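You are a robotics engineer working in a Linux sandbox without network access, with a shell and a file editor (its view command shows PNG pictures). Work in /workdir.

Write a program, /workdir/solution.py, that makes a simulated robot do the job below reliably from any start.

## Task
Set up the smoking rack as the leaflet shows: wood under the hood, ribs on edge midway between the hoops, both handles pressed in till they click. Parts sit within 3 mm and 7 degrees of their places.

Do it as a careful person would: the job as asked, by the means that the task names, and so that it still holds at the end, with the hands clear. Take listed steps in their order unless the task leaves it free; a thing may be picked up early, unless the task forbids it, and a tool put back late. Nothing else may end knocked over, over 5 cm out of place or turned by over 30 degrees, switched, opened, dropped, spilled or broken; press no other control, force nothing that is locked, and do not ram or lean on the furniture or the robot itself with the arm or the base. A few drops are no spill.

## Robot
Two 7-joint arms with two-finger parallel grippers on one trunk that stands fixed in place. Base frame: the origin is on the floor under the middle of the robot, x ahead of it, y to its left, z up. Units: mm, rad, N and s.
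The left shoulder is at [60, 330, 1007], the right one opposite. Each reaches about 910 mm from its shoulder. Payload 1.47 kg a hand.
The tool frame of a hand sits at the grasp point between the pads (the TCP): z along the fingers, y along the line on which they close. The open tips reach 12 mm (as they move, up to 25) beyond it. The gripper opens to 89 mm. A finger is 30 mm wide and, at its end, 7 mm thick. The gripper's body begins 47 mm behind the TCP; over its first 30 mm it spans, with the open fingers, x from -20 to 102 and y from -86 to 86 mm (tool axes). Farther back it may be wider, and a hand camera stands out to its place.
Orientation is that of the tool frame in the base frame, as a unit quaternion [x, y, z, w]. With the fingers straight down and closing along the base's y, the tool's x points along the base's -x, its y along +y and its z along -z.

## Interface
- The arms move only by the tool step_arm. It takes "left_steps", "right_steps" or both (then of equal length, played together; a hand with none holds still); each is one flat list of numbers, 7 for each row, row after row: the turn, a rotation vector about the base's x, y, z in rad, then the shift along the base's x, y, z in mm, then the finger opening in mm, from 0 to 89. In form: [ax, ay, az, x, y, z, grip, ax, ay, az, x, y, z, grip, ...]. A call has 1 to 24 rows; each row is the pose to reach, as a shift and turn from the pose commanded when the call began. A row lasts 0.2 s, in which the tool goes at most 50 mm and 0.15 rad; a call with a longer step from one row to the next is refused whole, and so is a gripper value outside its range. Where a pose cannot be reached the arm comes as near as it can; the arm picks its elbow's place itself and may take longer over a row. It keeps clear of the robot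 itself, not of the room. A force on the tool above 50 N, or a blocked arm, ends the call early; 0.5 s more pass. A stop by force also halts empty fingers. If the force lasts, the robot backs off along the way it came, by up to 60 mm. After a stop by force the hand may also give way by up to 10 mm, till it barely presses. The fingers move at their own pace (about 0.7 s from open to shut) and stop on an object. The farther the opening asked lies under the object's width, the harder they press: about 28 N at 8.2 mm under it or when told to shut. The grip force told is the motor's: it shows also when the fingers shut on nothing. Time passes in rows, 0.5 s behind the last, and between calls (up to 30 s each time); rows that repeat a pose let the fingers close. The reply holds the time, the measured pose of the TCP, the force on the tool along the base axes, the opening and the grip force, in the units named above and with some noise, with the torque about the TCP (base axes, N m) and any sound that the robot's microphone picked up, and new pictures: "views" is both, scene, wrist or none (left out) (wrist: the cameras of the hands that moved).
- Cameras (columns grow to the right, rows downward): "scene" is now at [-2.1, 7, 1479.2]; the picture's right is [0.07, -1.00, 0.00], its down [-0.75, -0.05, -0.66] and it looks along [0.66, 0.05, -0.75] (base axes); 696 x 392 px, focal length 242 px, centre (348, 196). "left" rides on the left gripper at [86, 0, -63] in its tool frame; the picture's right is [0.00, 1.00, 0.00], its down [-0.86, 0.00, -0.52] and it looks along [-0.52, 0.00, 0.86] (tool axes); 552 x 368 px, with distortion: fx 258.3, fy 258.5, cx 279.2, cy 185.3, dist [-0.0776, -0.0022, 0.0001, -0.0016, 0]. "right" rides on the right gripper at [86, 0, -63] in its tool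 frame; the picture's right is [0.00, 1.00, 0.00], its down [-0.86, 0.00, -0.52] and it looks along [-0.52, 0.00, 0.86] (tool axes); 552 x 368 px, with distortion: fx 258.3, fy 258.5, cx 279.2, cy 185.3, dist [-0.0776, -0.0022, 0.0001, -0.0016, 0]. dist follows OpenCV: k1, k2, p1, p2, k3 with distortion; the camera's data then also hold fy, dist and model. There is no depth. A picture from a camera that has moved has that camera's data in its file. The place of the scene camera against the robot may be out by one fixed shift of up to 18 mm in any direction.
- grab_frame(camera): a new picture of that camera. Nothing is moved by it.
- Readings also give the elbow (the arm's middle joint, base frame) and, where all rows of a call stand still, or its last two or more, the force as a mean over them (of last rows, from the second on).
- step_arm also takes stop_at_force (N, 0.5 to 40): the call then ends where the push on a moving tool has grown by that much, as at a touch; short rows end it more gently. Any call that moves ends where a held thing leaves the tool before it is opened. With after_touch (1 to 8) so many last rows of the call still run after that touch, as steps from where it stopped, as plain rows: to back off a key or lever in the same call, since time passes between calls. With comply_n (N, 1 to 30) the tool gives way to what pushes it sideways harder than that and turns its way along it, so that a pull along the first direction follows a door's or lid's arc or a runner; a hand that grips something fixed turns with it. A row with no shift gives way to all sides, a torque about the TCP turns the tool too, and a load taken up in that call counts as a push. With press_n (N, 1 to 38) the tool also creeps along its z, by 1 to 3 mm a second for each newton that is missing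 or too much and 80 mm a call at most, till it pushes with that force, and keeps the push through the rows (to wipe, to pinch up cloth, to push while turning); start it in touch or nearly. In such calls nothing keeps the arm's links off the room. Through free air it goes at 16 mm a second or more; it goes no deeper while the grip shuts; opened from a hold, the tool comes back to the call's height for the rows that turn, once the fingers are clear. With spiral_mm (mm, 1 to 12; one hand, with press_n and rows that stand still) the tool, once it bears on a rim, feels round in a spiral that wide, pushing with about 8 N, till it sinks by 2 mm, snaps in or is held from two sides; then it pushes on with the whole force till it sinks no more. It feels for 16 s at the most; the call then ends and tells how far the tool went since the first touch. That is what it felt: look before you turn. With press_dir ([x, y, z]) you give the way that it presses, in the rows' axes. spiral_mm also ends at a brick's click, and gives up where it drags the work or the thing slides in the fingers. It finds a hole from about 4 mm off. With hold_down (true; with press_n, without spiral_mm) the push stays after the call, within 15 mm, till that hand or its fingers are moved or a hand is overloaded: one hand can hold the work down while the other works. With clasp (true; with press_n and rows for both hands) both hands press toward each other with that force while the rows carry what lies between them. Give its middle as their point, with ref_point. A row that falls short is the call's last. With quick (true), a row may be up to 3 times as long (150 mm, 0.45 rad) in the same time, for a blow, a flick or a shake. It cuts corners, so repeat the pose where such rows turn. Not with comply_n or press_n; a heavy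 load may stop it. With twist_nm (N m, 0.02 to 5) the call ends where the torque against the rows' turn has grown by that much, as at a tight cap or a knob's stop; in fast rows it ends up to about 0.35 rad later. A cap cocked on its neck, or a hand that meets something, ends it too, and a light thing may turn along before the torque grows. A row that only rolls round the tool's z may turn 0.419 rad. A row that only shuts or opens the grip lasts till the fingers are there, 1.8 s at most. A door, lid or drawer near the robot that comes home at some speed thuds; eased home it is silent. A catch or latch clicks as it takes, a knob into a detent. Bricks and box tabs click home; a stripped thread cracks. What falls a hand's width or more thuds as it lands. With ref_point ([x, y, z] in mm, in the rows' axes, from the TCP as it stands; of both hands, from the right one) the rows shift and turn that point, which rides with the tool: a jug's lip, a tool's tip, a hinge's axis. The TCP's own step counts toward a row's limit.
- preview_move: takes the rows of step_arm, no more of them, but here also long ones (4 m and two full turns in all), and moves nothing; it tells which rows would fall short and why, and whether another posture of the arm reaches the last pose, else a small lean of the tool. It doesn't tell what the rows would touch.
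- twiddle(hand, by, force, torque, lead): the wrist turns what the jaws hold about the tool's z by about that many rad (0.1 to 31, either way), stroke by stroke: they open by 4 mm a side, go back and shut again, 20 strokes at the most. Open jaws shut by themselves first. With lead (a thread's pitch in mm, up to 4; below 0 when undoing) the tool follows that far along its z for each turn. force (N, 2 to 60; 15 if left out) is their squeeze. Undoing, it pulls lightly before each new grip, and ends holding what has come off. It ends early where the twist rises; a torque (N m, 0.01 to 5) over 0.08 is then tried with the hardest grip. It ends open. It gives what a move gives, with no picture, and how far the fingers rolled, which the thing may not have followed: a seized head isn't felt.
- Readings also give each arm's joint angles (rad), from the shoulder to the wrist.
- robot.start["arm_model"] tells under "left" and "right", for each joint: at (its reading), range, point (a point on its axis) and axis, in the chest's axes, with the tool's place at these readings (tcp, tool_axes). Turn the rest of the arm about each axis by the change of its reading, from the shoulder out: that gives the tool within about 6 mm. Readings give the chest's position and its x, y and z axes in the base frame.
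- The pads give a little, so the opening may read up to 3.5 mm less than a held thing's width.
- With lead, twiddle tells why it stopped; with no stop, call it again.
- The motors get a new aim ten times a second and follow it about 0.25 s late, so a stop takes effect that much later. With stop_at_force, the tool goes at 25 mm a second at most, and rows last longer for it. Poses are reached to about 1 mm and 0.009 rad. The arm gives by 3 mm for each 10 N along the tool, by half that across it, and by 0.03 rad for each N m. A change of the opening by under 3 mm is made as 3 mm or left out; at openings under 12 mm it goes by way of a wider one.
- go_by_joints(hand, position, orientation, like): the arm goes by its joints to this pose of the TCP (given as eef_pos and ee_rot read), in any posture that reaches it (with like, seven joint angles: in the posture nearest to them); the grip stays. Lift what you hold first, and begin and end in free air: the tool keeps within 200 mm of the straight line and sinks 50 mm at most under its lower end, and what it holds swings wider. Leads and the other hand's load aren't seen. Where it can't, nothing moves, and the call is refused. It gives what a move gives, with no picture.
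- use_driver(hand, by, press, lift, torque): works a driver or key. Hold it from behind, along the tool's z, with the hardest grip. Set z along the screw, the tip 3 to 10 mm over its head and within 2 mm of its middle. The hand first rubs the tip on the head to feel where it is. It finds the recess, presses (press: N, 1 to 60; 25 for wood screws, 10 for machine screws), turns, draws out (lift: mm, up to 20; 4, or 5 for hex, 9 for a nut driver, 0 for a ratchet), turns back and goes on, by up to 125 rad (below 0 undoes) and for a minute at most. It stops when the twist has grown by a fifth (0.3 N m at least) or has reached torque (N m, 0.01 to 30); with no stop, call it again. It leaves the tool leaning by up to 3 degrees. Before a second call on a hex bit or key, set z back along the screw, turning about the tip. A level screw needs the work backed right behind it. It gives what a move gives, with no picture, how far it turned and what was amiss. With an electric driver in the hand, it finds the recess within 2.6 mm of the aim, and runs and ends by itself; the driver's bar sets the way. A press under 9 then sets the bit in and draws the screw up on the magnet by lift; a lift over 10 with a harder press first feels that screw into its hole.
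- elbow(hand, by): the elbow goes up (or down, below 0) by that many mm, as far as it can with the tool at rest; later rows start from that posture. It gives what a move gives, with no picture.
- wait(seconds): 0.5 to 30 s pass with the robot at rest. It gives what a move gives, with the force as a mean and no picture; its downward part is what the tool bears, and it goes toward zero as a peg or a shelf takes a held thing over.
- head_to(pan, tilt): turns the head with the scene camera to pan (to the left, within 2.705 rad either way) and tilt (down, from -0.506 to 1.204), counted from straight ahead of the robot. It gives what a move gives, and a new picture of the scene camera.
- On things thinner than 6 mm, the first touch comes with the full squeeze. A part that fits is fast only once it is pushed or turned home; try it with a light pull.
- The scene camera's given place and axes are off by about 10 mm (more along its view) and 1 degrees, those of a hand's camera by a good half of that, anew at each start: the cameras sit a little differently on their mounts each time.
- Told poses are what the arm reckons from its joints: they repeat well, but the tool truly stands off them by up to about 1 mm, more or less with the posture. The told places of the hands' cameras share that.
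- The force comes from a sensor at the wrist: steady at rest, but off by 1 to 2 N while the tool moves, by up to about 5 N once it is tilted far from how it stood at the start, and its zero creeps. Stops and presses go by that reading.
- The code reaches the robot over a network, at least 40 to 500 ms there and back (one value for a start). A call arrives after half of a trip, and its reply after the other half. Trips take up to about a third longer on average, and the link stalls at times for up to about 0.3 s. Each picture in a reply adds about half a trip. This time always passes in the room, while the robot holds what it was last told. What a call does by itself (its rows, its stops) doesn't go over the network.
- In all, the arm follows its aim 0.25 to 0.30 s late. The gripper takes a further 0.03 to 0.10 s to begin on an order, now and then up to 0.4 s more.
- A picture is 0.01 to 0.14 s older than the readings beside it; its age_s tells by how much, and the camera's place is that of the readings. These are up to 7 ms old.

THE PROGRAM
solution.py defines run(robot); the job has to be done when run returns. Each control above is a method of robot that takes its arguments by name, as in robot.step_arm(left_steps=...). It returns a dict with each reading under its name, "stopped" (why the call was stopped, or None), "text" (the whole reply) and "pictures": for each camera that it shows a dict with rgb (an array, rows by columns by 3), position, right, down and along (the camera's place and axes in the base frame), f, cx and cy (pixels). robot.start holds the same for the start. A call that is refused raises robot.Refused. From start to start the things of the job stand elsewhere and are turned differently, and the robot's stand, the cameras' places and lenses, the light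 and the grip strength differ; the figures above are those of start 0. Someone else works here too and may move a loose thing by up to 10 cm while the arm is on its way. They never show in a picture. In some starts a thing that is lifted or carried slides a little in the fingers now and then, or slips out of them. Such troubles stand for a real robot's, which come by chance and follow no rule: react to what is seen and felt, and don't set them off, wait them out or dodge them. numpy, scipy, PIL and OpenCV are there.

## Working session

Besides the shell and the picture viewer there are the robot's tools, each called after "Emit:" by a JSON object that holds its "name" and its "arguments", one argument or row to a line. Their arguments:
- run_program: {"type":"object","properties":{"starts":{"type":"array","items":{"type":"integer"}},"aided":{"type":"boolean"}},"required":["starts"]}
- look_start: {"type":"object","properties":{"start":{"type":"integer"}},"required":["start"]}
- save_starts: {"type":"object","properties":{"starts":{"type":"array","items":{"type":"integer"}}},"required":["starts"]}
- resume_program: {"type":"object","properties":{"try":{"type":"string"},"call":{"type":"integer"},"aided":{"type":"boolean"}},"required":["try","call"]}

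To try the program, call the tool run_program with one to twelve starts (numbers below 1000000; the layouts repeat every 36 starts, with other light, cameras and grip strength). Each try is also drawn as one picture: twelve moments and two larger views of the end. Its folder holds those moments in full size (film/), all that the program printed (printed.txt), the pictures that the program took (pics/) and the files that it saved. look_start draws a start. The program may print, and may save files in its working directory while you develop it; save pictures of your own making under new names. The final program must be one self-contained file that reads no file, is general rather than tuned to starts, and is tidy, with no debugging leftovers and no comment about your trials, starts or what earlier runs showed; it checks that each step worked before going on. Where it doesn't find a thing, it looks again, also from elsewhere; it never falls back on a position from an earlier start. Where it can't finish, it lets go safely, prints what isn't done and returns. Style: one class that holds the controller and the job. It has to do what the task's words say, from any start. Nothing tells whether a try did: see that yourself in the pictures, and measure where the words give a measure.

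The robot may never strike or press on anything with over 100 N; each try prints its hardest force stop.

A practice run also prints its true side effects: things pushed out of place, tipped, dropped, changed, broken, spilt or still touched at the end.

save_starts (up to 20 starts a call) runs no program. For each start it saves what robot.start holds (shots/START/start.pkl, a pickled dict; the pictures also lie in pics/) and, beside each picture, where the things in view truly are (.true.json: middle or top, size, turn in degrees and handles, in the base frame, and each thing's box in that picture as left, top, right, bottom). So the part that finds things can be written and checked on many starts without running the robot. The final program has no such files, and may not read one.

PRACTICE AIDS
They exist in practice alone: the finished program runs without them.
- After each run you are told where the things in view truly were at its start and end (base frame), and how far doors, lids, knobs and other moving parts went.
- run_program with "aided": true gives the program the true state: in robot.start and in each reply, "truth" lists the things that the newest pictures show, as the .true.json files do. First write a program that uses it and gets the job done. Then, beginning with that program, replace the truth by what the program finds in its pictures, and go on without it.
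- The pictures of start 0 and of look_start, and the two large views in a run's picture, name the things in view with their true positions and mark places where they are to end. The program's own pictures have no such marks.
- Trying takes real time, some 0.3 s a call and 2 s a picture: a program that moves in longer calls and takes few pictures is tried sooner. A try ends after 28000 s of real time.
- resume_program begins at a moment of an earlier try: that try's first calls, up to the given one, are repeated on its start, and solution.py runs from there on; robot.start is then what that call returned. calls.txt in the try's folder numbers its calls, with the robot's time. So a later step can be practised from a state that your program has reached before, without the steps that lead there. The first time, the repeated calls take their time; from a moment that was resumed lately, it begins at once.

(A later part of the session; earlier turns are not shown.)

```bash
cd /workdir; ls; wc -l src/*.py; cat src/a_geom.py
```

```text
base.py
crop.py
dv.py
ex1.py
ex2.py
ex3.py
ex4.py
ex5.py
ex6.py
geo.py
he.py
kin.py
layouts.pkl
lib.py
mont.py
mounts
o1
o2
pics
runs
shots
show.py
solution.py
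src
start0
t1.py
t2.py
t3.py
t4.py
t5.py
t6.py
t7.py
v
vis.py
   51 src/a_edges.py
  219 src/a_geom.py
  175 src/a_vision.py
  140 src/b_motion.py
   91 src/c_plan.py
  195 src/d_see.py
   88 src/e_find.py
   24 src/plan_test.py
  113 src/x_aided.py
 1096 total
"""Sets up the smoking rack: wood, hood, hoops, ribs and handles, in the leaflet's order.

Lengths are in mm and angles in degrees. A pose is a 4 x 4 matrix. Every part has its origin
in its middle, x along its length, y across it and z up. The pan has its origin on the table,
x along its short side and y toward the wood cells, so that a seated part lies parallel to it.
"""
import itertools
from types import SimpleNamespace as Record

import cv2
import numpy as np
from scipy.optimize import least_squares
from scipy.spatial.transform import Rotation

TABLE = 740.0
UP = np.array([0.0, 0.0, 1.0])
SIDE = {"left": 1, "right": -1}
OTHER = {"left": "right", "right": "left"}

PAN_FLOOR, SOCKET_TOP, LADDER_TOP, LADDER_Y = 5.0, 19.0, 16.0, 103.0
HOOP_ROWS = (62.0, 18.0, -26.0, -70.0, -114.0)
HANDLE_ROWS = (146.0, -146.0)
HALF_SPAN = {"hoop": 35.0, "handle": 55.0}
SOCKETS = [(s * HALF_SPAN[kind], y) for kind, rows in (("hoop", HOOP_ROWS), ("handle", HANDLE_ROWS))
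           for y in rows for s in (-1, 1)]
HOLDERS = [("hoop", y) for y in range(-115, 30, 36)] + [("handle", 71), ("handle", 115)]
SHADES = np.array([0.0, 0.2, 0.45, 0.65, 0.8, 0.92, 1.0])
BONES = (-37.5, -12.5, 12.5, 37.5)

# size; solids as (middle, half size, rounding); places in the pan; spots in the pan where the
# part can wait for the other hand; how deep the pads may reach below its top; radius of the
# round bar that it is held by, if any.
KINDS = {
    "chunk": Record(size=(29, 29, 29), solids=[((0, 0, 0), (14.5, 14.5, 14.5), 0)],
                    places=[(x, LADDER_Y) for x in (55.5, 18.5, -18.5, -55.5)],
                    waits=[(0, 40), (0, -4), (0, -48), (0, -92)], depths=(15, 12), bar=0),
    "hood": Record(size=(159, 49, 37), solids=[((0, 0, 0), (79.5, 24.5, 18.5), 0)],
                   places=[(0, LADDER_Y)], waits=[(0, 18), (0, -26), (0, -70)],
                   depths=(21, 16), bar=0),
    "hoop": Record(size=(76, 6, 50), solids=[((0, 0, 0), (35, 0, 22), 3)],
                   places=[(0, y) for y in HOOP_ROWS], waits=[(0, y) for y in HOOP_ROWS],
                   depths=(19, 15, 11), bar=3),
    "rib": Record(size=(100, 24, 58), solids=[((0, 0, 0), (46, 8, 25), 4)],
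                  places=[(0, y) for y in (40, -4, -48, -92)],
                  waits=[(0, y) for y in (40, -4, -48, -92)], depths=(12,), bar=0),
    "handle": Record(size=(117, 16, 88),
                     solids=[((0, 0, -2), (55, 0, 38), 3.5), ((0, 0, 36), (26, 0, 0), 8)],
                     places=[(0, y) for y in HANDLE_ROWS], waits=[(0, y) for y in HANDLE_ROWS],
                     depths=(24,), bar=8),
}
COLOURED = ("chunk", "rib", "handle")
SURE = {"pan": 0.35, "board": 0.35, "chunk": 0.45, "hood": 0.4, "hoop": 0.4, "rib": 0.35,
        "handle": 0.35}
PAN_SOLIDS = ([((0, 0, 2.5), (88, 158, 2.5), 0), ((0, LADDER_Y, 8), (75.5, 20, 8), 0)]
              + [((s * 87, 0, 7), (1, 157, 5), 2) for s in (-1, 1)]
              + [((0, s * 157, 7), (87, 1, 5), 2) for s in (-1, 1)]
              + [((x, y, 9), (4, 4, 7), 3) for x, y in SOCKETS])


def pose(xyz=(0, 0, 0), yaw=0.0, pitch=0.0, roll=0.0):
    """A pose from a place and turns about z, y and x."""
    T = np.eye(4)
    T[:3, :3] = Rotation.from_euler("ZYX", [yaw, pitch, roll], degrees=True).as_matrix()
    T[:3, 3] = xyz
    return T


def nudge(x):
    """A pose from a shift and a rotation vector."""
    T = np.eye(4)
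    T[:3, :3] = cv2.Rodrigues(np.radians(np.asarray(x[3:6], float)))[0]
    T[:3, 3] = x[:3]
    return T


def vector(T):
    """The shift and the rotation vector of a pose."""
    return np.r_[T[:3, 3], np.degrees(Rotation.from_matrix(T[:3, :3]).as_rotvec())]


def inverse(T):
    result = np.eye(4)
    result[:3, :3] = T[:3, :3].T
    result[:3, 3] = -T[:3, :3].T @ T[:3, 3]
    return result


def apply(T, points):
    return np.asarray(points, float) @ T[:3, :3].T + T[:3, 3]


def shifted(T, by):
    result = T.copy()
    result[:3, 3] += by
    return result


def heading(T):
    return np.degrees(np.arctan2(T[1, 0], T[0, 0]))


def tool_pose(xyz=(0, 0, 0), yaw=0.0, lean=0.0):
    """The hand with its camera toward yaw and its fingers leaning that way from straight down."""
    return pose(xyz, yaw, -lean, 180)


def tool_angles(T):
    return Rotation.from_matrix(T[:3, :3] * (1, -1, -1)).as_euler("ZYX", degrees=True)


def between(start, goal, share):
    """A tool pose part way between two others; the camera turns by way of the front."""
    angles = (1 - share) * tool_angles(start) + share * tool_angles(goal)
    return pose((1 - share) * start[:3, 3] + share * goal[:3, 3], *(angles + (0, 0, 180)))


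def symmetries(kind):
    """The turns that leave a part looking the same."""
    if kind != "chunk":
        return [pose(), pose(yaw=180)]
    tops = [pose(roll=r) for r in (0, 90, 180, 270)] + [pose(pitch=p) for p in (90, 270)]
    return [top @ pose(yaw=yaw) for top in tops for yaw in (0, 90, 180, 270)]


def upright(kind, T):
    """The same pose of a part, told so that its z points most nearly up."""
    return max((T @ turn for turn in symmetries(kind)), key=lambda S: S[2, 2] + 0.01 * S[0, 0])


def overlap(kind, T, other):
    """Whether two poses of a part are too close to belong to different parts."""
    reach = np.maximum(0.7 * np.array(KINDS[kind].size), 12)
    return (np.abs(apply(inverse(other), T[:3, 3])) < reach).all()


def on_table(T):
    return 400 < T[0, 3] < 980 and abs(T[1, 3]) < 750 and TABLE - 2 < T[2, 3] < TABLE + 110


def finger_length(opening):
    """How far the finger tips reach beyond the TCP."""
    return np.sqrt(55 ** 2 - (opening / 2 - 9) ** 2) - 30


def hand_points(opening):
    """Points on the hand's surface in the tool frame: the fingers, and all behind them."""
    def grid(xs, ys, zs):
        return np.array(list(itertools.product(xs, ys, zs)), float)

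    y, tip = opening / 2, finger_length(opening)
    elbow = np.array([50 + 0.39 * opening, -33 - 0.37 * opening])
    flare = np.linspace([y + 14, tip - 42], elbow, 9)
    finger = np.vstack([grid((-12, -6, 0, 6, 12), (y, y + 3.5, y + 7), [tip]),
                        grid((-15, 15), (y, y + 7), tip - np.arange(3, 42, 6)),
                        grid((-9, 0, 9), [y + 13], tip - np.arange(8, 42, 6))])
    knuckle = np.array([(x, *yz) for x in (-13, 0, 13) for yz in [*flare, elbow - (0, 15)]])
    body = np.vstack([grid((-24, -12, 0, 12, 24), np.linspace(-52, 52, 14), [-47]),
                      grid((-30, 30), np.linspace(-52, 52, 8), (-65, -90, -120, -150)),
                      grid((-55, -40), np.linspace(-28, 28, 8), (-75, -95, -115)),
                      grid((40, 55, 70, 85, 102), np.linspace(-20, 20, 6), (-56, -80))])
    mirror = np.array([1, -1, 1])
    return np.vstack([finger, finger * mirror]), np.vstack([knuckle, knuckle * mirror, body])


def placed_solids(T, solids):
    """Rounded boxes in the base frame, as (base-to-box pose, half size, rounding)."""
    return [(inverse(T @ pose(middle)), np.array(half, float), r) for middle, half, r in solids]


def clearance(points, solids):
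    """The least distance of points from rounded boxes; below zero inside one."""
    least = np.inf
    middle = points.mean(0)
    spread = np.linalg.norm(points - middle, axis=1).max()
    for to_box, half, r in solids:
        if np.linalg.norm(apply(to_box, middle)) - np.linalg.norm(half) - r - spread < 10:
            d = np.abs(apply(to_box, points)) - half
            outside = np.linalg.norm(np.maximum(d, 0), axis=1)
            least = min(least, (outside + np.minimum(d.max(1), 0)).min() - r)
    return least


def stretch(hand, tool):
    """How far the wrist is from the shoulder at this tool pose; the arm is straight at 649."""
    along = tool[:3, 2]
    flange = tool[:3, 3] - 247 * along - (60, 330 * SIDE[hand], 1007)
    axial = flange @ along
    return np.hypot(axial, np.linalg.norm(flange - axial * along) - 76)


def arm_tool(arm, joints):
    """The tool's pose in the chest's frame at these joint angles."""
    T = np.eye(4)
    for axis, point, angle in zip(arm["axis"], arm["point"], np.subtract(joints, arm["at"])):
        turn = nudge(np.r_[0, 0, 0, np.degrees(angle) * np.array(axis)])
        T = T @ shifted(turn, point - apply(turn, point))
    tool = pose(arm["tcp"])
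    tool[:3, :3] = np.array(arm["tool_axes"]).T
    return T @ tool


def grasps(kind):
    """The ways to hold a part from above: the tool in the part's frame, and their costs."""
    spec, found = KINDS[kind], []
    rolls = (0, -12, 12, -24, 24, -36, 36) if spec.bar else (0,)
    offsets = (0,) if kind == "chunk" else (0, -14, 14)
    for lean, roll, depth, offset in itertools.product(
            (8, 18, 28, 38, 48), rolls, spec.depths, offsets):
        p = np.radians(lean)
        sag = 12 * np.sin(p) + 3 * (1 - np.cos(p))
        bar = pose((offset + lean / 5, 0, spec.size[2] / 2 - spec.bar), roll=roll)
        tip = bar @ tool_pose((0, 0, spec.bar - depth + sag), lean=lean)
        cost = (abs(lean - 18) / 12 + abs(roll) / 8 + abs(offset) / 8
                + (spec.depths[0] - depth) / 3)
        found.append(Record(tool=tip @ pose((0, 0, -finger_length(spec.size[1]))),
                            away=bar[:3, 2], cost=cost, lean=lean, roll=roll, depth=depth,
                            offset=offset))
    return found
```

```bash
cd /workdir; cat src/a_vision.py src/a_edges.py
```

```text
def unit(vectors):
    return vectors / (np.linalg.norm(vectors, axis=-1, keepdims=True) + 1e-9)


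def line(start, end, step=4.0):
    """Points along a line, each followed by the line's direction."""
    way = np.subtract(end, start, dtype=float)
    count = max(1, round(np.linalg.norm(way) / step))
    shares = (np.arange(count)[:, None] + 0.5) / count
    return np.c_[start + way * shares, np.tile(unit(way), (count, 1))]


def ring(middle, radius, count, first=0.0, span=2 * np.pi, squash=1.0):
    """Points round a level circle or ellipse, each followed by its direction there."""
    angles = first + span * (np.arange(count) + 0.5) / count
    cos, sin, zero = np.cos(angles), np.sin(angles), np.zeros(count)
    return np.c_[middle + radius * np.c_[cos, squash * sin, zero],
                 unit(np.c_[-sin, squash * cos, zero])]


def edges(curves, eye, cue=0, radius=0.0):
    """Rows of point, normal and cue for curves seen from eye, or for both flanks of round bars.

    The normal stands across the curve and the line of sight. The cue is 1 where the thing's
    own colour ends along the normal, -1 where it begins, and 0 for any kind of edge.
    """
    curve = np.vstack(curves)
    normals = unit(np.cross(curve[:, 3:], eye - curve[:, :3]))
    return np.vstack([np.c_[curve[:, :3] + radius * n, n, np.full(len(n), cue)]
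                      for n in ([normals, -normals] if radius else [normals])])


def outline(corners, eye, cue, step=3.5):
    """The outline of the convex body with these corners."""
    look = unit(corners.mean(0) - eye)
    across = unit(np.cross(look, np.eye(3)[np.abs(look).argmin()]))
    rays = corners - eye
    flat = rays @ np.c_[across, np.cross(look, across)] / (rays @ look)[:, None] * (rays @ look).mean()
    order = cv2.convexHull(flat.astype(np.float32), returnPoints=False)[:, 0]
    order = np.r_[order, order[0]]
    lengths = np.r_[0, np.cumsum(np.linalg.norm(np.diff(flat[order], axis=0), axis=1))]
    at = np.interp(np.arange(step / 2, lengths[-1], step), lengths, np.arange(len(order)))
    first, ways = corners[order[at.astype(int)]], np.diff(corners[order], axis=0)[at.astype(int)]
    rows = edges([np.c_[first + ways * (at % 1)[:, None], ways]], eye, cue)
    rows[:, 3:6] *= np.sign(((rows[:, :3] - corners.mean(0)) * rows[:, 3:6]).sum(1))[:, None]
    return rows


def creases(size, eye):
    """The edges of a box between two faces that are both in view."""
    half, curves = np.array(size) / 2, [np.zeros((0, 6))]
    for axis, s, t in itertools.product(range(3), (-1, 1), (-1, 1)):
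        along, a, b = np.roll(np.eye(3), -axis, axis=0) * [[1], [s], [t]]
        middle = (a + b) * half
        if (unit(eye - middle) @ np.c_[a, b]).min() > 0.15:
            curves.append(line(middle - along * (half - 2), middle + along * (half - 2)))
    return edges(curves, eye)


def mirrored(points):
    """Points of one octant with their mirror images in the others."""
    return np.vstack([np.multiply(points, signs) for signs in itertools.product((-1, 1), repeat=3)])


def socket_edges(spots, eye, foot, top, radius, bore=None):
    """The rims, flanks and feet of upright sockets."""
    curves = []
    for x, y in spots:
        curves += [ring((x, y, top), r, n) for r, n in ((radius, 18), (bore, 8)) if r]
        toward = np.arctan2(eye[1] - y, eye[0] - x)
        if np.hypot(eye[0] - x, eye[1] - y) > 0.25 * eye[2]:
            curves.append(ring((x, y, foot), radius, 6, toward - 1.2, 2.4))
            for angle in (toward - 1.5, toward + 1.5):
                spot = (x + radius * np.cos(angle), y + radius * np.sin(angle))
                curves.append(line((*spot, foot), (*spot, top - 4), 5))
    return edges(curves, eye)


def pan_edges(eye):
    curves = []
    for s in (-1, 1):
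        curves += [line((s * 87.4, -140, 13), (s * 87.4, 140, 13), 7),
                   line((-70, s * 157.2, 13), (70, s * 157.2, 13), 7)]
        for wall in (-1.4, 1.4):
            y = LADDER_Y + s * 18.5 + wall
            curves.append(line((-72, y, LADDER_TOP), (72, y, LADDER_TOP), 6))
    for x, wall in itertools.product(np.arange(-74, 75, 37), (-1.4, 1.4)):
        curves.append(line((x + wall, LADDER_Y - 14, LADDER_TOP),
                           (x + wall, LADDER_Y + 14, LADDER_TOP), 5))
    return np.vstack([edges(curves, eye),
                      socket_edges(SOCKETS, eye, PAN_FLOOR, SOCKET_TOP, 7.4, 4.75)])


def pixels(view, points):
    """Where points in the camera's frame lie in its picture."""
    depth = np.maximum(points[..., 2], 1e-3)
    x, y = points[..., 0] / depth, points[..., 1] / depth
    k1, k2, p1, p2, k3 = view.dist
    r = np.minimum(x * x + y * y, 3.3)
    gain = 1 + r * (k1 + r * (k2 + r * k3))
    bent = np.stack([x * gain + 2 * p1 * x * y + p2 * (r + 2 * x * x),
                     y * gain + p1 * (r + 2 * y * y) + 2 * p2 * x * y], -1)
    return (bent * view.focal + view.centre).astype(np.float32)


def sample(image, where):
    return cv2.remap(image, where, None, cv2.INTER_LINEAR)


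def in_picture(view, where, border=4):
    return ((where > border) & (where < np.array(view.lab.shape[1::-1]) - 1 - border)).all(-1)


def hidden(points, eye, solids):
    """Which points lie behind or inside one of the boxes, seen from eye."""
    result = np.zeros(len(points), bool)
    for to_box, half, r in solids:
        origin = apply(to_box, eye)
        way = apply(to_box, points) - origin + 1e-9
        a, b = (-half - r - origin) / way, (half + r - origin) / way
        enter, leave = np.minimum(a, b).max(1), np.maximum(a, b).min(1)
        result |= (enter < leave) & (enter < 0.995) & (leave > 0)
    return result


def hand_solids(tool, opening):
    """The fingers, as boxes that hide things from the hand's own camera."""
    y, tip = opening / 2, finger_length(opening)
    boxes = [((0, y + 4, tip - 21), (15.5, 4, 22)), ((0, y + 11, tip - 28), (10, 3.5, 21)),
             ((0, y + 25, tip - 58), (14, 22, 20)), ((0, y + 45, tip - 75), (14, 25, 18))]
    return placed_solids(tool, [(np.multiply(middle, (1, s, 1)), half, 0)
                                for middle, half in boxes for s in (-1, 1)])


def direction_field(image, faint):
    """Edge directions as double angles, of length one where an edge is well above faint."""
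    gx, gy = (np.atleast_3d(cv2.Scharr(image, -1, *order)) / 32 for order in ((1, 0), (0, 1)))
    xx, yy, xy = (gx * gx).sum(2), (gy * gy).sum(2), (gx * gy).sum(2)
    return np.dstack([xx - yy, 2 * xy]) / (xx + yy + faint ** 2)[..., None]


def chroma(rgb):
    """Red over green and green over blue, as logarithms, which shadows hardly change."""
    return -np.diff(np.log(rgb + 0.05), axis=-1)


def double_angle(normals):
    x, y = unit(normals).T
    return np.c_[x * x - y * y, 2 * x * y]


def find_edges(view, colour, where, normals, cues, reach):
    """For each expected edge: how far along its normal the nearest real one is, and how clear."""
    steps = np.arange(-reach - 1, reach + 1.01, 0.5, dtype=np.float32)
    normals = normals.astype(np.float32)
    probes = where[:, None] + normals[:, None] * steps[:, None]
    aside = (normals[:, ::-1] * np.float32([-1, 1]))[:, None]

    profile = sum(sample(view.lab, probes + k * aside) for k in (-1, 0, 1)) / 3
    strength = np.linalg.norm(profile[:, 2:] - profile[:, :-2], axis=2) / view.grain
    if cues.any():
        inward = 1.5 * normals[:, None] * cues[:, None, None].astype(np.float32)
        fall = sample(colour, probes[:, 1:-1] - inward) - sample(colour, probes[:, 1:-1] + inward)
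        trust = np.where(cues[:, None] == 0, 1, np.clip((fall - 0.08) / 0.25, 0, 1))[:, 1:-1]
    else:
        trust = np.ones_like(strength[:, 1:-1])
    before, here, after = strength[:, :-2], strength[:, 1:-1], strength[:, 2:]
    merit = trust * ((here >= after) & (here > before)) * np.minimum(here, 4 + 0.2 * here)
    merit = merit * np.exp(-0.5 * (steps[2:-2] / (0.6 * reach)) ** 2)
    best = (np.arange(len(where)), merit.argmax(1))
    a, b, c = before[best], here[best], after[best]
    offset = steps[2:-2][best[1]] + np.clip(0.25 * (a - c) / np.minimum(a - 2 * b + c, -1e-6), -0.25, 0.25)
    return offset, np.clip((b - 0.7) / 2.3, 0, 1) * (merit[best] > 0) * trust[best]


def board_edges(eye):
    return socket_edges([(s * HALF_SPAN[kind], y) for kind, y in HOLDERS for s in (-1, 1)],
                        eye, 10, 24, 7.4, 4.9)


def chunk_edges(eye):
    corners = mirrored([np.roll((14.5, 13.5, 13.5), i) for i in range(3)])
    return np.vstack([outline(corners, eye, 1, 3), creases((28.4,) * 3, eye)])


def hood_edges(eye):
    rows = [outline(mirrored([(79.5, 24.5, 18.5)]), eye, 0, 4), creases((159, 49, 37), eye)]
    if eye[2] > 40:
        rows.append(edges([ring((x, y, 18.5), 2.75, 6, x) for x in range(-63, 64, 14)
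                           for y in (-12, 0, 12)], eye))
    return np.vstack(rows)


def rib_edges(eye):
    corners = mirrored(np.vstack([ring((37.5, 0, z), r, 5, -0.2, 2.0, 0.92)[:, :3]
                                  for z, r in ((24, 12.3), (27, 11), (28.5, 9))]))
    rows = [outline(corners, eye, 1, 4)]
    if eye[2] > 50:
        bones = edges([ring((x, 0, 29), 7, 12, squash=0.55) for x in BONES], eye, -1)
        inward = np.repeat([(x, 0, 29) for x in BONES], 12, axis=0) - bones[:, :3]
        bones[:, 3:6] *= -np.sign((inward * bones[:, 3:6]).sum(1))[:, None]
        rows.append(bones)
    return np.vstack(rows)


def wire(half_span, foot, top, bend, gap):
    """The middle line of a wire arch, less a gap in the middle of its bar."""
    corner = ring((half_span - bend, top - bend, 0), bend, 5, 0, np.pi / 2)[:, [0, 2, 1, 3, 5, 4]]
    half = np.vstack([line((half_span, 0, foot), (half_span, 0, top - bend), 3), corner,
                      line((gap, 0, top), (half_span - bend, 0, top), 3)])
    return [half, half * (-1, 1, 1, -1, 1, 1)]


def hoop_edges(eye):
    return edges(wire(35, -9, 22, 11, 0), eye, radius=2.9)


def handle_edges(eye):
    disc = ring((0, 0, 0), 1, 16)[:, [2, 0, 1]]
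    sleeve = np.vstack([disc * r + (s * x, 0, 36) for x, r in ((27.5, 8), (29, 6.8)) for s in (-1, 1)])
    return np.vstack([outline(sleeve, eye, 1, 2), edges(wire(55, -28, 36, 12, 32), eye, radius=2.9)])


EDGES = {"pan": pan_edges, "board": board_edges, "chunk": chunk_edges, "hood": hood_edges,
         "hoop": hoop_edges, "rib": rib_edges, "handle": handle_edges}
```

```bash
cd /workdir; cat src/b_motion.py src/c_plan.py
```

```text
class Setback(Exception):
    """A step didn't go as planned; the job goes on from a fresh look."""


class SmokingRack:
    """The robot's controller and its job."""

    def __init__(self, robot):
        self.robot = robot
        self.state = dict(robot.start)
        self.grip = {hand: 89.0 for hand in SIDE}
        self.mount = {hand: np.eye(4) for hand in SIDE}
        self.grey = {hand: np.zeros((len(SHADES), 2)) for hand in SIDE}
        self.grasps = {kind: grasps(kind) for kind in KINDS}
        self.pan = None
        self.parts = []
        self.sounds = []

    # ---- Moving ----

    def call(self, control, **arguments):
        """Uses one of the robot's controls and keeps the readings."""
        reply = getattr(self.robot, control)(**arguments)
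        self.state.update(reply)
        if reply.get("heard"):
            self.sounds.append(str(reply["heard"]))
        return reply

    def tool(self, hand):
        T = np.eye(4)
        T[:3, :3] = Rotation.from_quat(self.state[hand + "_ee_rot"]).as_matrix()
        T[:3, 3] = self.state[hand + "_eef_pos"]
        return T

    def opening(self, hand):
        return self.state[hand + "_opening"]

    def force(self, hand):
        return np.array(self.state[hand + "_ft_force"], float)

    def rows(self, hand, steps, **options):
        """Plays rows of (turn, shift); returns why they were stopped, if they were."""
        flat = [float(v) for step in steps for v in (*step, self.grip[hand])]
        return self.call("step_arm", **{hand + "_steps": flat}, **options)["stopped"]

    def shift(self, hand, by, step=10.0, hold=2, **options):
        """Moves the hand's aim in a straight line."""
        count = max(1, int(np.ceil(np.linalg.norm(by) / step)))
        shares = [*np.arange(1, count + 1) / count, *[1] * hold]
        return self.rows(hand, [(0, 0, 0, *np.multiply(by, s)) for s in shares], **options)

    def move(self, hand, goal, step=45.0, hold=0, **options):
        """Moves the tool straight to a pose; returns why it was stopped, if it was."""
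        start = self.tool(hand)
        way = goal[:3, 3] - start[:3, 3]
        turn = np.abs(tool_angles(goal) - tool_angles(start)).sum()
        count = int(np.ceil(max(np.linalg.norm(way) / step, turn / 8, 1)))
        steps = [(*np.radians(vector(between(start, goal, share) @ inverse(start))[3:]),
                  *way * share) for share in np.arange(1, min(count, 20) + 1) / count]
        if count <= 20:
            return self.rows(hand, steps + steps[-1:] * hold, **options)
        stopped = self.rows(hand, steps, **options)
        if stopped or self.miss(hand, between(start, goal, 20 / count)) > 40:
            return stopped or "out of reach"
        return self.move(hand, goal, step, hold, **options)

    def miss(self, hand, goal):
        """How far the tool is from a pose, with a degree counted as a millimetre."""
        return np.linalg.norm(vector(inverse(goal) @ self.tool(hand)))

    def settle(self, hand, goal, within=0.35):
        """Brings the tool exactly to a nearby pose in free air."""
        for _ in range(3):
            if self.miss(hand, goal) < within:
                return
            if self.move(hand, goal, step=20, hold=2):
                raise Setback("the hand met something")
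        if self.miss(hand, goal) > 2:
            raise Setback("the hand can't reach its aim")

    def posture(self, hand, goal):
        """Joint angles for a tool pose, with the elbow up and the wrist untwisted."""
        arm = self.robot.start["arm_model"][hand]
        to_goal = inverse(shifted(goal, -np.array(self.state["chest position"])))
        offset = goal[:3, 3] - self.state["chest position"] - arm["point"][1]
        swing = np.arctan2(offset[1], offset[0]) * arm["axis"][0][2]
        low, high = np.array(arm["range"]).T
        return least_squares(
            lambda q: np.r_[vector(to_goal @ arm_tool(arm, q)) * (1, 1, 1, 4, 4, 4),
                            4 * q[2], 2 * q[4]],
            [swing, 0.5, 0, 1.7, 0, 1.2, 0], bounds=(low, high), max_nfev=40).x

    def swing(self, hand, goal):
        """Takes the tool through free air to a pose, and the arm to a sound posture."""
        start, joints = self.tool(hand), self.posture(hand, goal)
        arm = self.robot.start["arm_model"][hand]
        heights = [arm_tool(arm, q)[2, 3]
                   for q in np.linspace(self.state[hand + "_joint angles"], joints, 9)]
        if min(heights) < min(heights[0], heights[-1]) - 10 and self.miss(hand, goal) > 120:
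            return self.swing(hand, between(start, goal, 0.5)) or self.swing(hand, goal)
        try:
            return self.call("go_by_joints", hand=hand, position=goal[:3, 3].tolist(),
                             orientation=Rotation.from_matrix(goal[:3, :3]).as_quat().tolist(),
                             like=joints.tolist())["stopped"]
        except self.robot.Refused:
            return self.move(hand, goal)

    def travel(self, hand, goal, hang=25.0):
        """Takes the tool to a pose over all that is on the way; it carries hang mm below it."""
        here, there = self.tool(hand), goal[:3, 3]
        track = np.linspace(here[:2, 3], there[:2], 12)
        tops = [part.pose[2, 3] + np.abs(part.pose[2, :3]) @ KINDS[part.kind].size / 2
                for part in self.parts if part.pose is not None
                and np.linalg.norm(track - part.pose[:2, 3], axis=1).min() < 200]
        level = max(tops + [TABLE + 45]) + 25 + hang
        rise, fall = max(0, level - here[2, 3]), max(0, level - there[2])
        if (rise and self.move(hand, shifted(here, rise * UP))
                or self.swing(hand, shifted(goal, fall * UP))
                or self.miss(hand, goal) > 2 and self.move(hand, goal, hold=1)):
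            raise Setback("the arm was stopped on its way")

    def rest(self, hand):
        """Takes an empty hand out of the other's way."""
        goal = tool_pose((540, 430 * SIDE[hand], 980), lean=20)
        if self.miss(hand, goal) > 20:
            self.travel(hand, goal)

    def set_grip(self, hand, opening):
        self.grip[hand] = float(np.clip(opening, 0, 89))
        self.shift(hand, (0, 0, 0), hold=3)

    def unload(self, hand, zero):
        """Gives way until the tool no longer pushes on anything."""
        for _ in range(8):
            load = self.force(hand) - zero
            if np.linalg.norm(load) < 2:
                return
            self.shift(hand, load / (2.5, 2.5, 1.6))

    # ---- Planning: which hand takes which part where, and how ----

    def solids(self, without=None):
        """All that the hand must not touch."""
        found = placed_solids(pose((700, 0, TABLE - 50)), [((0, 0, 0), (400, 900, 50), 0)])
        found += placed_solids(self.pan, PAN_SOLIDS)
        for part in self.parts:
            if part is not without and part.pose is not None:
                found += placed_solids(part.pose, KINDS[part.kind].solids)
        return found

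    def room(self, tool, away, opening, solids):
        """The hand's clearance on its way in to a tool pose."""
        points = apply(tool, np.vstack(hand_points(opening)))
        return clearance(np.vstack([points + away * d for d in (0, 12, 30)]), solids)

    def strain(self, hand, tool):
        """A cost for how awkward a tool pose is; infinite beyond the arm's means."""
        far = max(stretch(hand, tool), stretch(hand, shifted(tool, 40 * UP)))
        yaw = abs(heading(tool))
        if far > 636 or yaw > 115 or tool[2, 2] > -0.55 or tool[2, 0] < 0:
            return np.inf
        return max(0, far - 585) / 10 + max(0, far - 620) / 4 + (yaw / 80) ** 2

    def seat(self, kind, spot):
        """The pose in the pan of a part that stands on the floor at this spot."""
        return pose((*spot, PAN_FLOOR + KINDS[kind].size[2] / 2))

    def plan(self, part, start, spot, hands=SIDE):
        """The best way for one hand to bring a part from a pose to a spot in the pan, if any."""
        kind, width = part.kind, KINDS[part.kind].size[1]
        starts = [start @ turn for turn in symmetries(kind) if (start @ turn)[2, 2] > 0.6]
        goals = [self.seat(kind, spot) @ turn for turn in symmetries(kind) if turn[2, 2] > 0.9]
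        options = []
        for hand, grasp in itertools.product(hands, self.grasps[kind]):
            picks = [(self.strain(hand, T @ grasp.tool) + 20 * (1 - T[2, 2]), T) for T in starts]
            puts = [(self.strain(hand, self.pan @ T @ grasp.tool), T) for T in goals]
            options += [(grasp.cost + a + b, hand, grasp, source, goal)
                        for a, source in picks for b, goal in puts if a + b < np.inf]
        solids, best = self.solids(part), None
        for cost, hand, grasp, source, goal in sorted(options, key=lambda option: option[0]):
            if best and cost >= best.cost:
                break
            target = self.pan @ goal
            if kind == "rib":
                target = shifted(target, 5 * UP)
            at_goal = self.room(target @ grasp.tool, target[:3, :3] @ grasp.away, width + 6, solids)
            if at_goal < 0.5:
                continue
            for spare, extra in ((14, 0), (8, 1.5)):
                at_source = self.room(source @ grasp.tool, source[:3, :3] @ grasp.away,
                                      width + spare, solids)
                total = cost + extra + 1.5 * max(0, 4 - at_source) + max(0, 2.5 - at_goal)
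                if at_source > 0 and (best is None or total < best.cost):
                    best = Record(cost=total, part=part, hand=hand, grasp=grasp, source=source,
                                  goal=goal, opening=width + spare, place=spot,
                                  room=min(at_source, at_goal),
                                  far=max(stretch(hand, T @ grasp.tool) for T in (source, target)))
        return best

    def plan_relay(self, part, spot):
        """The first of two moves that bring a part to its place by way of a spot in the pan."""
        taken = [other.place for other in self.parts if other.kind == part.kind]
        best = None
        for wait in KINDS[part.kind].waits:
            waiting = self.pan @ self.seat(part.kind, wait)
            if wait == spot or wait in taken or np.linalg.norm((waiting - part.pose)[:3, 3]) < 15:
                continue
            first = self.plan(part, part.pose, wait)
            second = first and self.plan(part, waiting, spot, [OTHER[first.hand]])
            if second and (best is None or first.cost + second.cost + 8 < best.cost):
                best = first
                best.cost, best.place = first.cost + second.cost + 8, None
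        return best

    def next_move(self, kind):
        """The next move for this kind of part: the place farthest from the supply goes first."""
        mine = [part for part in self.parts if part.kind == kind and part.pose is not None]
        loose = [part for part in mine if part.place is None]
        free = [spot for spot in KINDS[kind].places if spot not in [part.place for part in mine]]
        if not loose:
            return None
        supply = apply(inverse(self.pan), np.mean([part.pose[:3, 3] for part in loose], axis=0))
        for spot in sorted(free, key=lambda spot: -abs(spot[1] - 9 * supply[1]) - spot[0] / 9):
            moves = [self.plan(part, part.pose, spot) for part in loose]
            if min((move.cost for move in moves if move), default=np.inf) > 10:
                moves += [self.plan_relay(part, spot) for part in loose]
            if any(moves):
                return min(filter(None, moves), key=lambda move: move.cost)
        return None
```

```bash
cd /workdir; cat src/d_see.py src/e_find.py
```

```text
    # ---- Seeing: fitting the things' edges to the hand cameras' pictures ----

    def snap(self, hand):
        """A picture from a hand that stands still."""
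        picture = self.call("grab_frame", camera=hand)["pictures"][hand]
        return self.develop(picture, hand, self.tool(hand), self.opening(hand))

    def develop(self, picture, hand, tool, opening):
        camera = pose(picture["position"])
        axes = np.c_[picture["right"], picture["down"], picture["along"]]
        camera[:3, :3] = Rotation.from_matrix(axes).as_matrix()
        rgb = cv2.GaussianBlur(np.asarray(picture["rgb"], np.float32) / 255, (0, 0), 0.7)
        lab = cv2.cvtColor(rgb, cv2.COLOR_RGB2Lab)
        grain = 1 + 0.6 * np.median(np.linalg.norm(np.diff(lab, axis=1), axis=2))
        return Record(hand=hand, tool=tool, told=camera, rgb=rgb, lab=lab, grain=grain,
                      field=cv2.GaussianBlur(direction_field(lab, 1.5 * grain), (0, 0), 0.8),
                      fingers=hand_solids(tool, opening), colours={},
                      focal=np.array([picture["f"], picture.get("fy", picture["f"])]),
                      centre=np.array([picture["cx"], picture["cy"]]),
                      dist=picture.get("dist", np.zeros(5)))

    def camera(self, view):
        return view.told @ self.mount[view.hand]

    def balance(self, hand, views):
        """Learns how a camera tints grey things of each shade from views of the pan and table."""
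        rgb = np.vstack([view.rgb[::3, ::3].reshape(-1, 3) for view in views])
        tints = chroma(rgb)
        plain = ((tints > -0.15) & (tints < 0.32)).all(1)
        for i, shade in enumerate(SHADES[1:], 1):
            pick = plain & (np.abs(rgb[:, 1] - shade) < (0.08 if shade < 1 else 0.02))
            if pick.sum() > 100:
                self.grey[hand][i] = np.median(tints[pick], axis=0)
            elif shade < 1:
                self.grey[hand][i] = self.grey[hand][i - 1]

    def colour(self, view, kind):
        """A map from 0 to 1 of how much a picture has a part's colour: wood's, or else red."""
        if not view.colours:
            rg, gb = (chroma(view.rgb)[..., i] - np.interp(view.rgb[..., 1], SHADES, tint)
                      for i, tint in enumerate(self.grey[view.hand].T))
            dark = 1 - view.rgb[..., 1]
            wood = (gb - 0.6 * np.abs(rg) - 0.01 - 0.04 * dark) / (0.05 + 0.12 * dark)
            red = (rg - 0.7 * np.abs(gb) - 0.03) / 0.3
            view.colours = [np.clip(amount, 0, 1).astype(np.float32) for amount in (wood, red)]
        return view.colours[kind != "chunk"]

    def blockers(self, without):
        """The parts that may hide something."""
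        return [solid for part in self.parts if part is not without and part.pose is not None
                for solid in placed_solids(part.pose, KINDS[part.kind].solids)]

    def visible(self, view, kind, T, blockers):
        """The edges of a thing at a pose that are in plain view, and their share of all."""
        camera = self.camera(view)
        to_camera = inverse(camera) @ T
        rows = EDGES[kind](inverse(to_camera)[:3, 3])
        total = len(rows)
        rows = rows[in_picture(view, pixels(view, apply(to_camera, rows[:, :3])))]
        rows = rows[~hidden(apply(T, rows[:, :3]), camera[:3, 3], view.fingers + blockers)]
        return rows, len(rows) / total

    def fit(self, kind, T, views, spread, blockers=(), reaches=(4, 3, 2, 1.5), prior=None):
        """Moves a thing till its edges lie on those of the pictures.

        spread tells how far it may shift and turn from prior, in its own axes. The result has
        the pose, its information matrix, the share of edges found and how much was in view.
        """
        prior, stiffness = T if prior is None else prior, np.diag(1 / np.square(spread, dtype=float))
        for reach in reaches:
            slopes, offsets, clarity, seen = [np.zeros((0, 6))], [[]], [[]], 0.0
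            for view in views:
                rows, share = self.visible(view, kind, T, list(blockers))
                if len(rows):
                    to_camera = inverse(self.camera(view)) @ T
                    points = apply(to_camera, rows[:, :3])
                    normals = (rows[:, 3:6] @ to_camera[:3, :3].T)[:, :2]
                    offset, clear = find_edges(view, self.colour(view, kind), pixels(view, points),
                                               unit(normals), rows[:, 6], reach)
                    gain = view.focal[0] / points[:, 2] / np.linalg.norm(normals, axis=1)
                    lever = np.radians(np.cross(rows[:, :3], rows[:, 3:6]))
                    slopes.append(np.c_[rows[:, 3:6], lever] * gain[:, None])
                    offsets.append(offset)
                    clarity.append(clear)
                    seen += share
            J, offset, clear = np.vstack(slopes), np.concatenate(offsets), np.concatenate(clarity)
            step, off_prior = np.zeros(6), vector(inverse(prior) @ T)
            for scale in (reach, reach / 2, reach / 2):
                weight = clear / (1 + ((J @ step - offset) / scale) ** 2) ** 2
                information = J.T @ (J * weight[:, None]) + stiffness
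                step = np.linalg.solve(information, J.T @ (weight * offset) - stiffness @ off_prior)
            T = T @ nudge(step)
        hits = clear * np.exp(-0.5 * ((J @ step - offset) / 0.7) ** 2)
        return Record(pose=T, information=information, seen=seen,
                      score=hits.sum() / (len(hits) + 5))

    def slide(self, kind, T, views, shifts, blockers=()):
        """How well a thing's edges agree with the pictures at each shift in its own axes."""
        total = np.zeros(len(shifts))
        for view in views:
            rows = self.visible(view, kind, T, list(blockers))[0]
            rows = rows[::1 + len(rows) // 250]
            if len(rows):
                to_camera = inverse(self.camera(view)) @ T
                where = pixels(view, apply(to_camera, rows[:, :3] + shifts[:, None]))
                wanted = double_angle((rows[:, 3:6] @ to_camera[:3, :3].T)[:, :2])
                total += (sample(view.field, where) * wanted).sum((1, 2))
        return total

    def lock(self, kind, T, views, spread, span, yaws=(0,), blockers=(), tries=4):
        """Fits a thing that may lie up to span from T along each of its axes."""
        flat = np.array([(x, y, 0) for x in np.linspace(-span[0], span[0], 2 * round(span[0] / 1.5) + 1)
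                         for y in np.linspace(-span[1], span[1], 2 * round(span[1] / 1.5) + 1)])
        starts = []
        for yaw, z in itertools.product(yaws, np.linspace(-span[2], span[2], 2 * round(span[2] / 3) + 1)):
            level = T @ pose(z * UP, yaw)
            scores = self.slide(kind, level, views, flat, blockers)
            starts.append((scores.max(), level @ pose(flat[scores.argmax()])))
        starts.sort(key=lambda start: -start[0])
        fits = [self.fit(kind, start, views, spread, blockers, (3, 2, 2, 1.5, 1.5), prior=T)
                for _, start in starts[:tries]]
        return max(fits, key=lambda fit: fit.score)

    def overhead(self, view, image, height, scale=1.25):
        """A picture laid out on a level plane: the map, its valid part and its corner's place."""
        camera = self.camera(view)
        corner = camera[:2, 3] - min(420, 1.25 * (camera[2, 3] - height))
        along = np.arange(0, 2 * (camera[0, 3] - corner[0]), scale)
        points = np.dstack([*np.meshgrid(corner[0] + along, corner[1] + along),
                            np.full((len(along),) * 2, height)])
        where = pixels(view, apply(inverse(camera), points))
        coarse = hidden(points[::4, ::4].reshape(-1, 3), camera[:3, 3], view.fingers)
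        behind = cv2.resize(coarse.reshape(points[::4, ::4].shape[:2]).astype(np.uint8),
                            where.shape[:2])
        valid = in_picture(view, where) & (cv2.dilate(behind, np.ones((7, 7))) == 0)
        return sample(image, where), valid, corner

    def scan(self, kind, view, height, lying, level, yaws, count=3, scale=1.25):
        """The likeliest poses of a thing anywhere in a picture.

        lying is its pose but for place and yaw, and its edges at that level above its origin
        are sought on the plane at that height.
        """
        image, valid, corner = self.overhead(view, view.lab, height, scale)
        field = direction_field(image, 1.5 * view.grain) * valid[..., None]
        field = cv2.GaussianBlur(field, (0, 0), 0.9)
        rows = EDGES[kind](apply(inverse(lying), 2000 * UP))
        points, normals = apply(lying, rows[:, :3]), rows[:, 3:6] @ lying[:3, :3].T
        keep = np.abs(points[:, 2] - level) < 7
        half = int(np.linalg.norm(points[:, :2], axis=1).max() / scale) + 2
        best, best_yaw = np.full(valid.shape, -np.inf), np.zeros(valid.shape)
        for yaw in yaws:
            turn = pose(yaw=yaw)
            cells = np.round(apply(turn, points[keep])[:, :2] / scale).astype(int) + half
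            kernel = np.zeros((2 * half + 1, 2 * half + 1, 2), np.float32)
            np.add.at(kernel, (cells[:, 1], cells[:, 0]), double_angle(apply(turn, normals[keep])[:, :2]))
            score = sum(cv2.filter2D(field[..., i], -1, kernel[..., i], borderType=cv2.BORDER_CONSTANT)
                        for i in (0, 1))
            best_yaw[score > best] = yaw
            best = np.maximum(best, score)
        peaks = np.argwhere(best == cv2.dilate(best, np.ones((13, 13))))
        peaks = sorted(peaks, key=lambda peak: -best[tuple(peak)])[:count]
        return [pose((*(corner + scale * peak[::-1]), height - level), best_yaw[tuple(peak)]) @ lying
                for peak in peaks]

    def calibrate(self, hand, views, pan):
        """Works out where a camera sits on its hand from its views of the pan; gives the pan."""
        for span in ((13, 13, 18), (5, 5, 6)):
            sightings = []
            for view in views:
                fit = self.lock("pan", pan, [view], (9, 9, 15, 1, 1, 3), span, (-1.5, 0, 1.5),
                                self.blockers(None))
                sightings.append(Record(told=view.told, seen=inverse(self.camera(view)) @ fit.pose,
                                        information=fit.information, score=fit.score))
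            best = max(sighting.score for sighting in sightings)
            pan = self.solve_mount(hand, [s for s in sightings if s.score > 0.75 * best], pan)
        return pan

    def solve_mount(self, hand, sightings, pan):
        """Sets the camera's mount so that all sightings give one pan, and returns that pan."""
        arm_error = np.diag(np.square([0.25, 0.25, 0.25, 0.06, 0.06, 0.06]))
        weights = [np.linalg.cholesky(np.linalg.inv(2 * np.linalg.inv(s.information) + arm_error)).T
                   for s in sightings]

        def errors(x):
            T = pan @ nudge(x[6:])
            misses = [weight @ vector(inverse(s.told @ nudge(x[:6]) @ s.seen) @ T)
                      for s, weight in zip(sightings, weights)]
            return np.r_[np.concatenate(misses), x[:6] / (6, 6, 9, 0.7, 0.7, 0.7),
                         (T[2, 3] - TABLE) / 1.5, T[2, :2] / 0.003]

        x = least_squares(errors, np.r_[vector(self.mount[hand]), np.zeros(6)], loss="soft_l1").x
        self.mount[hand] = nudge(x[:6])
        return pan @ nudge(x[6:])

    # ---- Finding the things ----

    def nearest_views(self, kind, T, views, blockers, count=3):
        """The pictures that show most of a thing, and from nearest."""
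        merits = [self.visible(view, kind, T, blockers)[1] ** 2
                  / np.linalg.norm((view.told - T)[:3, 3]) for view in views]
        return [views[i] for i in np.argsort(merits)[::-1][:count] if merits[i] > 0]

    def fill(self, kind, T, views, blockers):
        """How much of a chunk, rib or handle's sleeve has the right colour in the pictures."""
        middle, half, r = KINDS[kind].solids[-1]
        inner = np.array(list(itertools.product((-0.7, 0, 0.7), repeat=3)))
        points, values = apply(T, middle + inner * (np.array(half) + r)), [[0.0]]
        for view in views:
            camera = self.camera(view)
            where = pixels(view, apply(inverse(camera), points))
            shown = in_picture(view, where) & ~hidden(points, camera[:3, 3], view.fingers + blockers)
            values.append(sample(self.colour(view, kind), where[None])[0, shown])
        return np.concatenate(values).mean()

    def judge(self, kind, fit, views, blockers):
        """Marks whether a fit is good enough to be the part."""
        fit.fill = self.fill(kind, fit.pose, views, blockers) if kind in COLOURED else 1.0
        fit.good = fit.score > SURE[kind] and fit.seen > 0.3 and fit.fill > 0.5
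        return fit

    def measure_chunk(self, T, views, blockers):
        """The pose of a chunk near T, which may lie flat or lean."""
        def fitted(start, tilt):
            return self.fit("chunk", start, views, (9, 9, 9, tilt, tilt, 25), blockers, (7, 5, 3, 2))

        flat = max((fitted(pose(T[:3, 3], yaw), 0.5) for yaw in range(0, 90, 18)),
                   key=lambda fit: fit.score)
        starts = [T] + [pose(flat.pose[:3, 3], heading(flat.pose) + yaw + quarter, pitch)
                        for yaw in (-15, 15) for quarter in (0, 90) for pitch in (-25, 25)]
        leaning = max((fitted(start, 30) for start in starts), key=lambda fit: fit.score)
        start, tilt = (leaning.pose, 30) if leaning.score > flat.score + 0.04 else (flat.pose, 1)
        return self.fit("chunk", upright("chunk", start), views, (9, 9, 9, tilt, tilt, 25), blockers,
                        (2, 1.5, 1.5))

    def measure(self, kind, T, views, blockers, span=5):
        """The pose of a part that is at most span from T."""
        if kind == "chunk":
            fit = self.measure_chunk(T, views, blockers)
        else:
            fit = self.lock(kind, T, views, (8, 8, 8, 4, 4, 6), (span, span, 6), (-2, 2), blockers)
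        return self.judge(kind, fit, views, blockers)

    def blobs(self, kind, view, height, size):
        """The middles of patches of a part's colour, taken to lie at this height."""
        image, valid, corner = self.overhead(view, self.colour(view, kind), height, 2.0)
        mass = cv2.blur(image * valid, (size // 2,) * 2)
        merit = cv2.GaussianBlur(mass - cv2.blur(image, (3 * size // 2,) * 2), (0, 0), 1.5)
        peaks = np.argwhere((merit == cv2.dilate(merit, np.ones((size // 2,) * 2))) & (merit > 0.25))
        return [pose((*(corner + 2.0 * peak[::-1]), height)) for peak in peaks]

    def hunt(self, kind, views, blockers):
        """Every part of a kind that the pictures show standing anywhere, best first."""
        guesses, found = [], []
        for view in views:
            if kind == "chunk":
                guesses += self.blobs(kind, view, TABLE + 22, 26)
            elif kind == "hood" or self.blobs(kind, view, TABLE + 50, 40):
                top = KINDS[kind].size[2]
                guesses += self.scan(kind, view, TABLE + 6 + top, pose(), top / 2,
                                     np.arange(0, 180, 4), 2 if kind == "hood" else 6, 1.5)
        for T in guesses:
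            if not on_table(T) or any(overlap(kind, T, fit.pose) for fit in found if fit.good):
                continue
            near = self.nearest_views(kind, T, views, blockers)
            if kind not in COLOURED or self.fill(kind, T, near, blockers) > 0.4:
                found.append(self.measure(kind, T, near, blockers))
        result = []
        for fit in sorted(found, key=lambda fit: -fit.score * min(1, fit.seen)):
            if fit.good and on_table(fit.pose) and not any(overlap(kind, fit.pose, other.pose)
                                                           for other in result):
                result.append(fit)
        self.dbg = found
        return result

    def hunt_fixture(self, kind, views, level, blockers=()):
        """The best fit of the pan or of the hoops' board anywhere in the pictures."""
        yaws = [yaw + flip for yaw in range(-30, 31, 2) for flip in (0, 180)]
        fits = [self.lock(kind, T, [view], (9, 9, 15, 1, 1, 3), (9, 9, 18), (-1, 1), blockers, 2)
                for view in views
                for T in self.scan(kind, view, TABLE + level, pose(), level, yaws, 2, 1.6)]
        return max(fits, key=lambda fit: fit.score * np.sqrt(fit.seen))
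```

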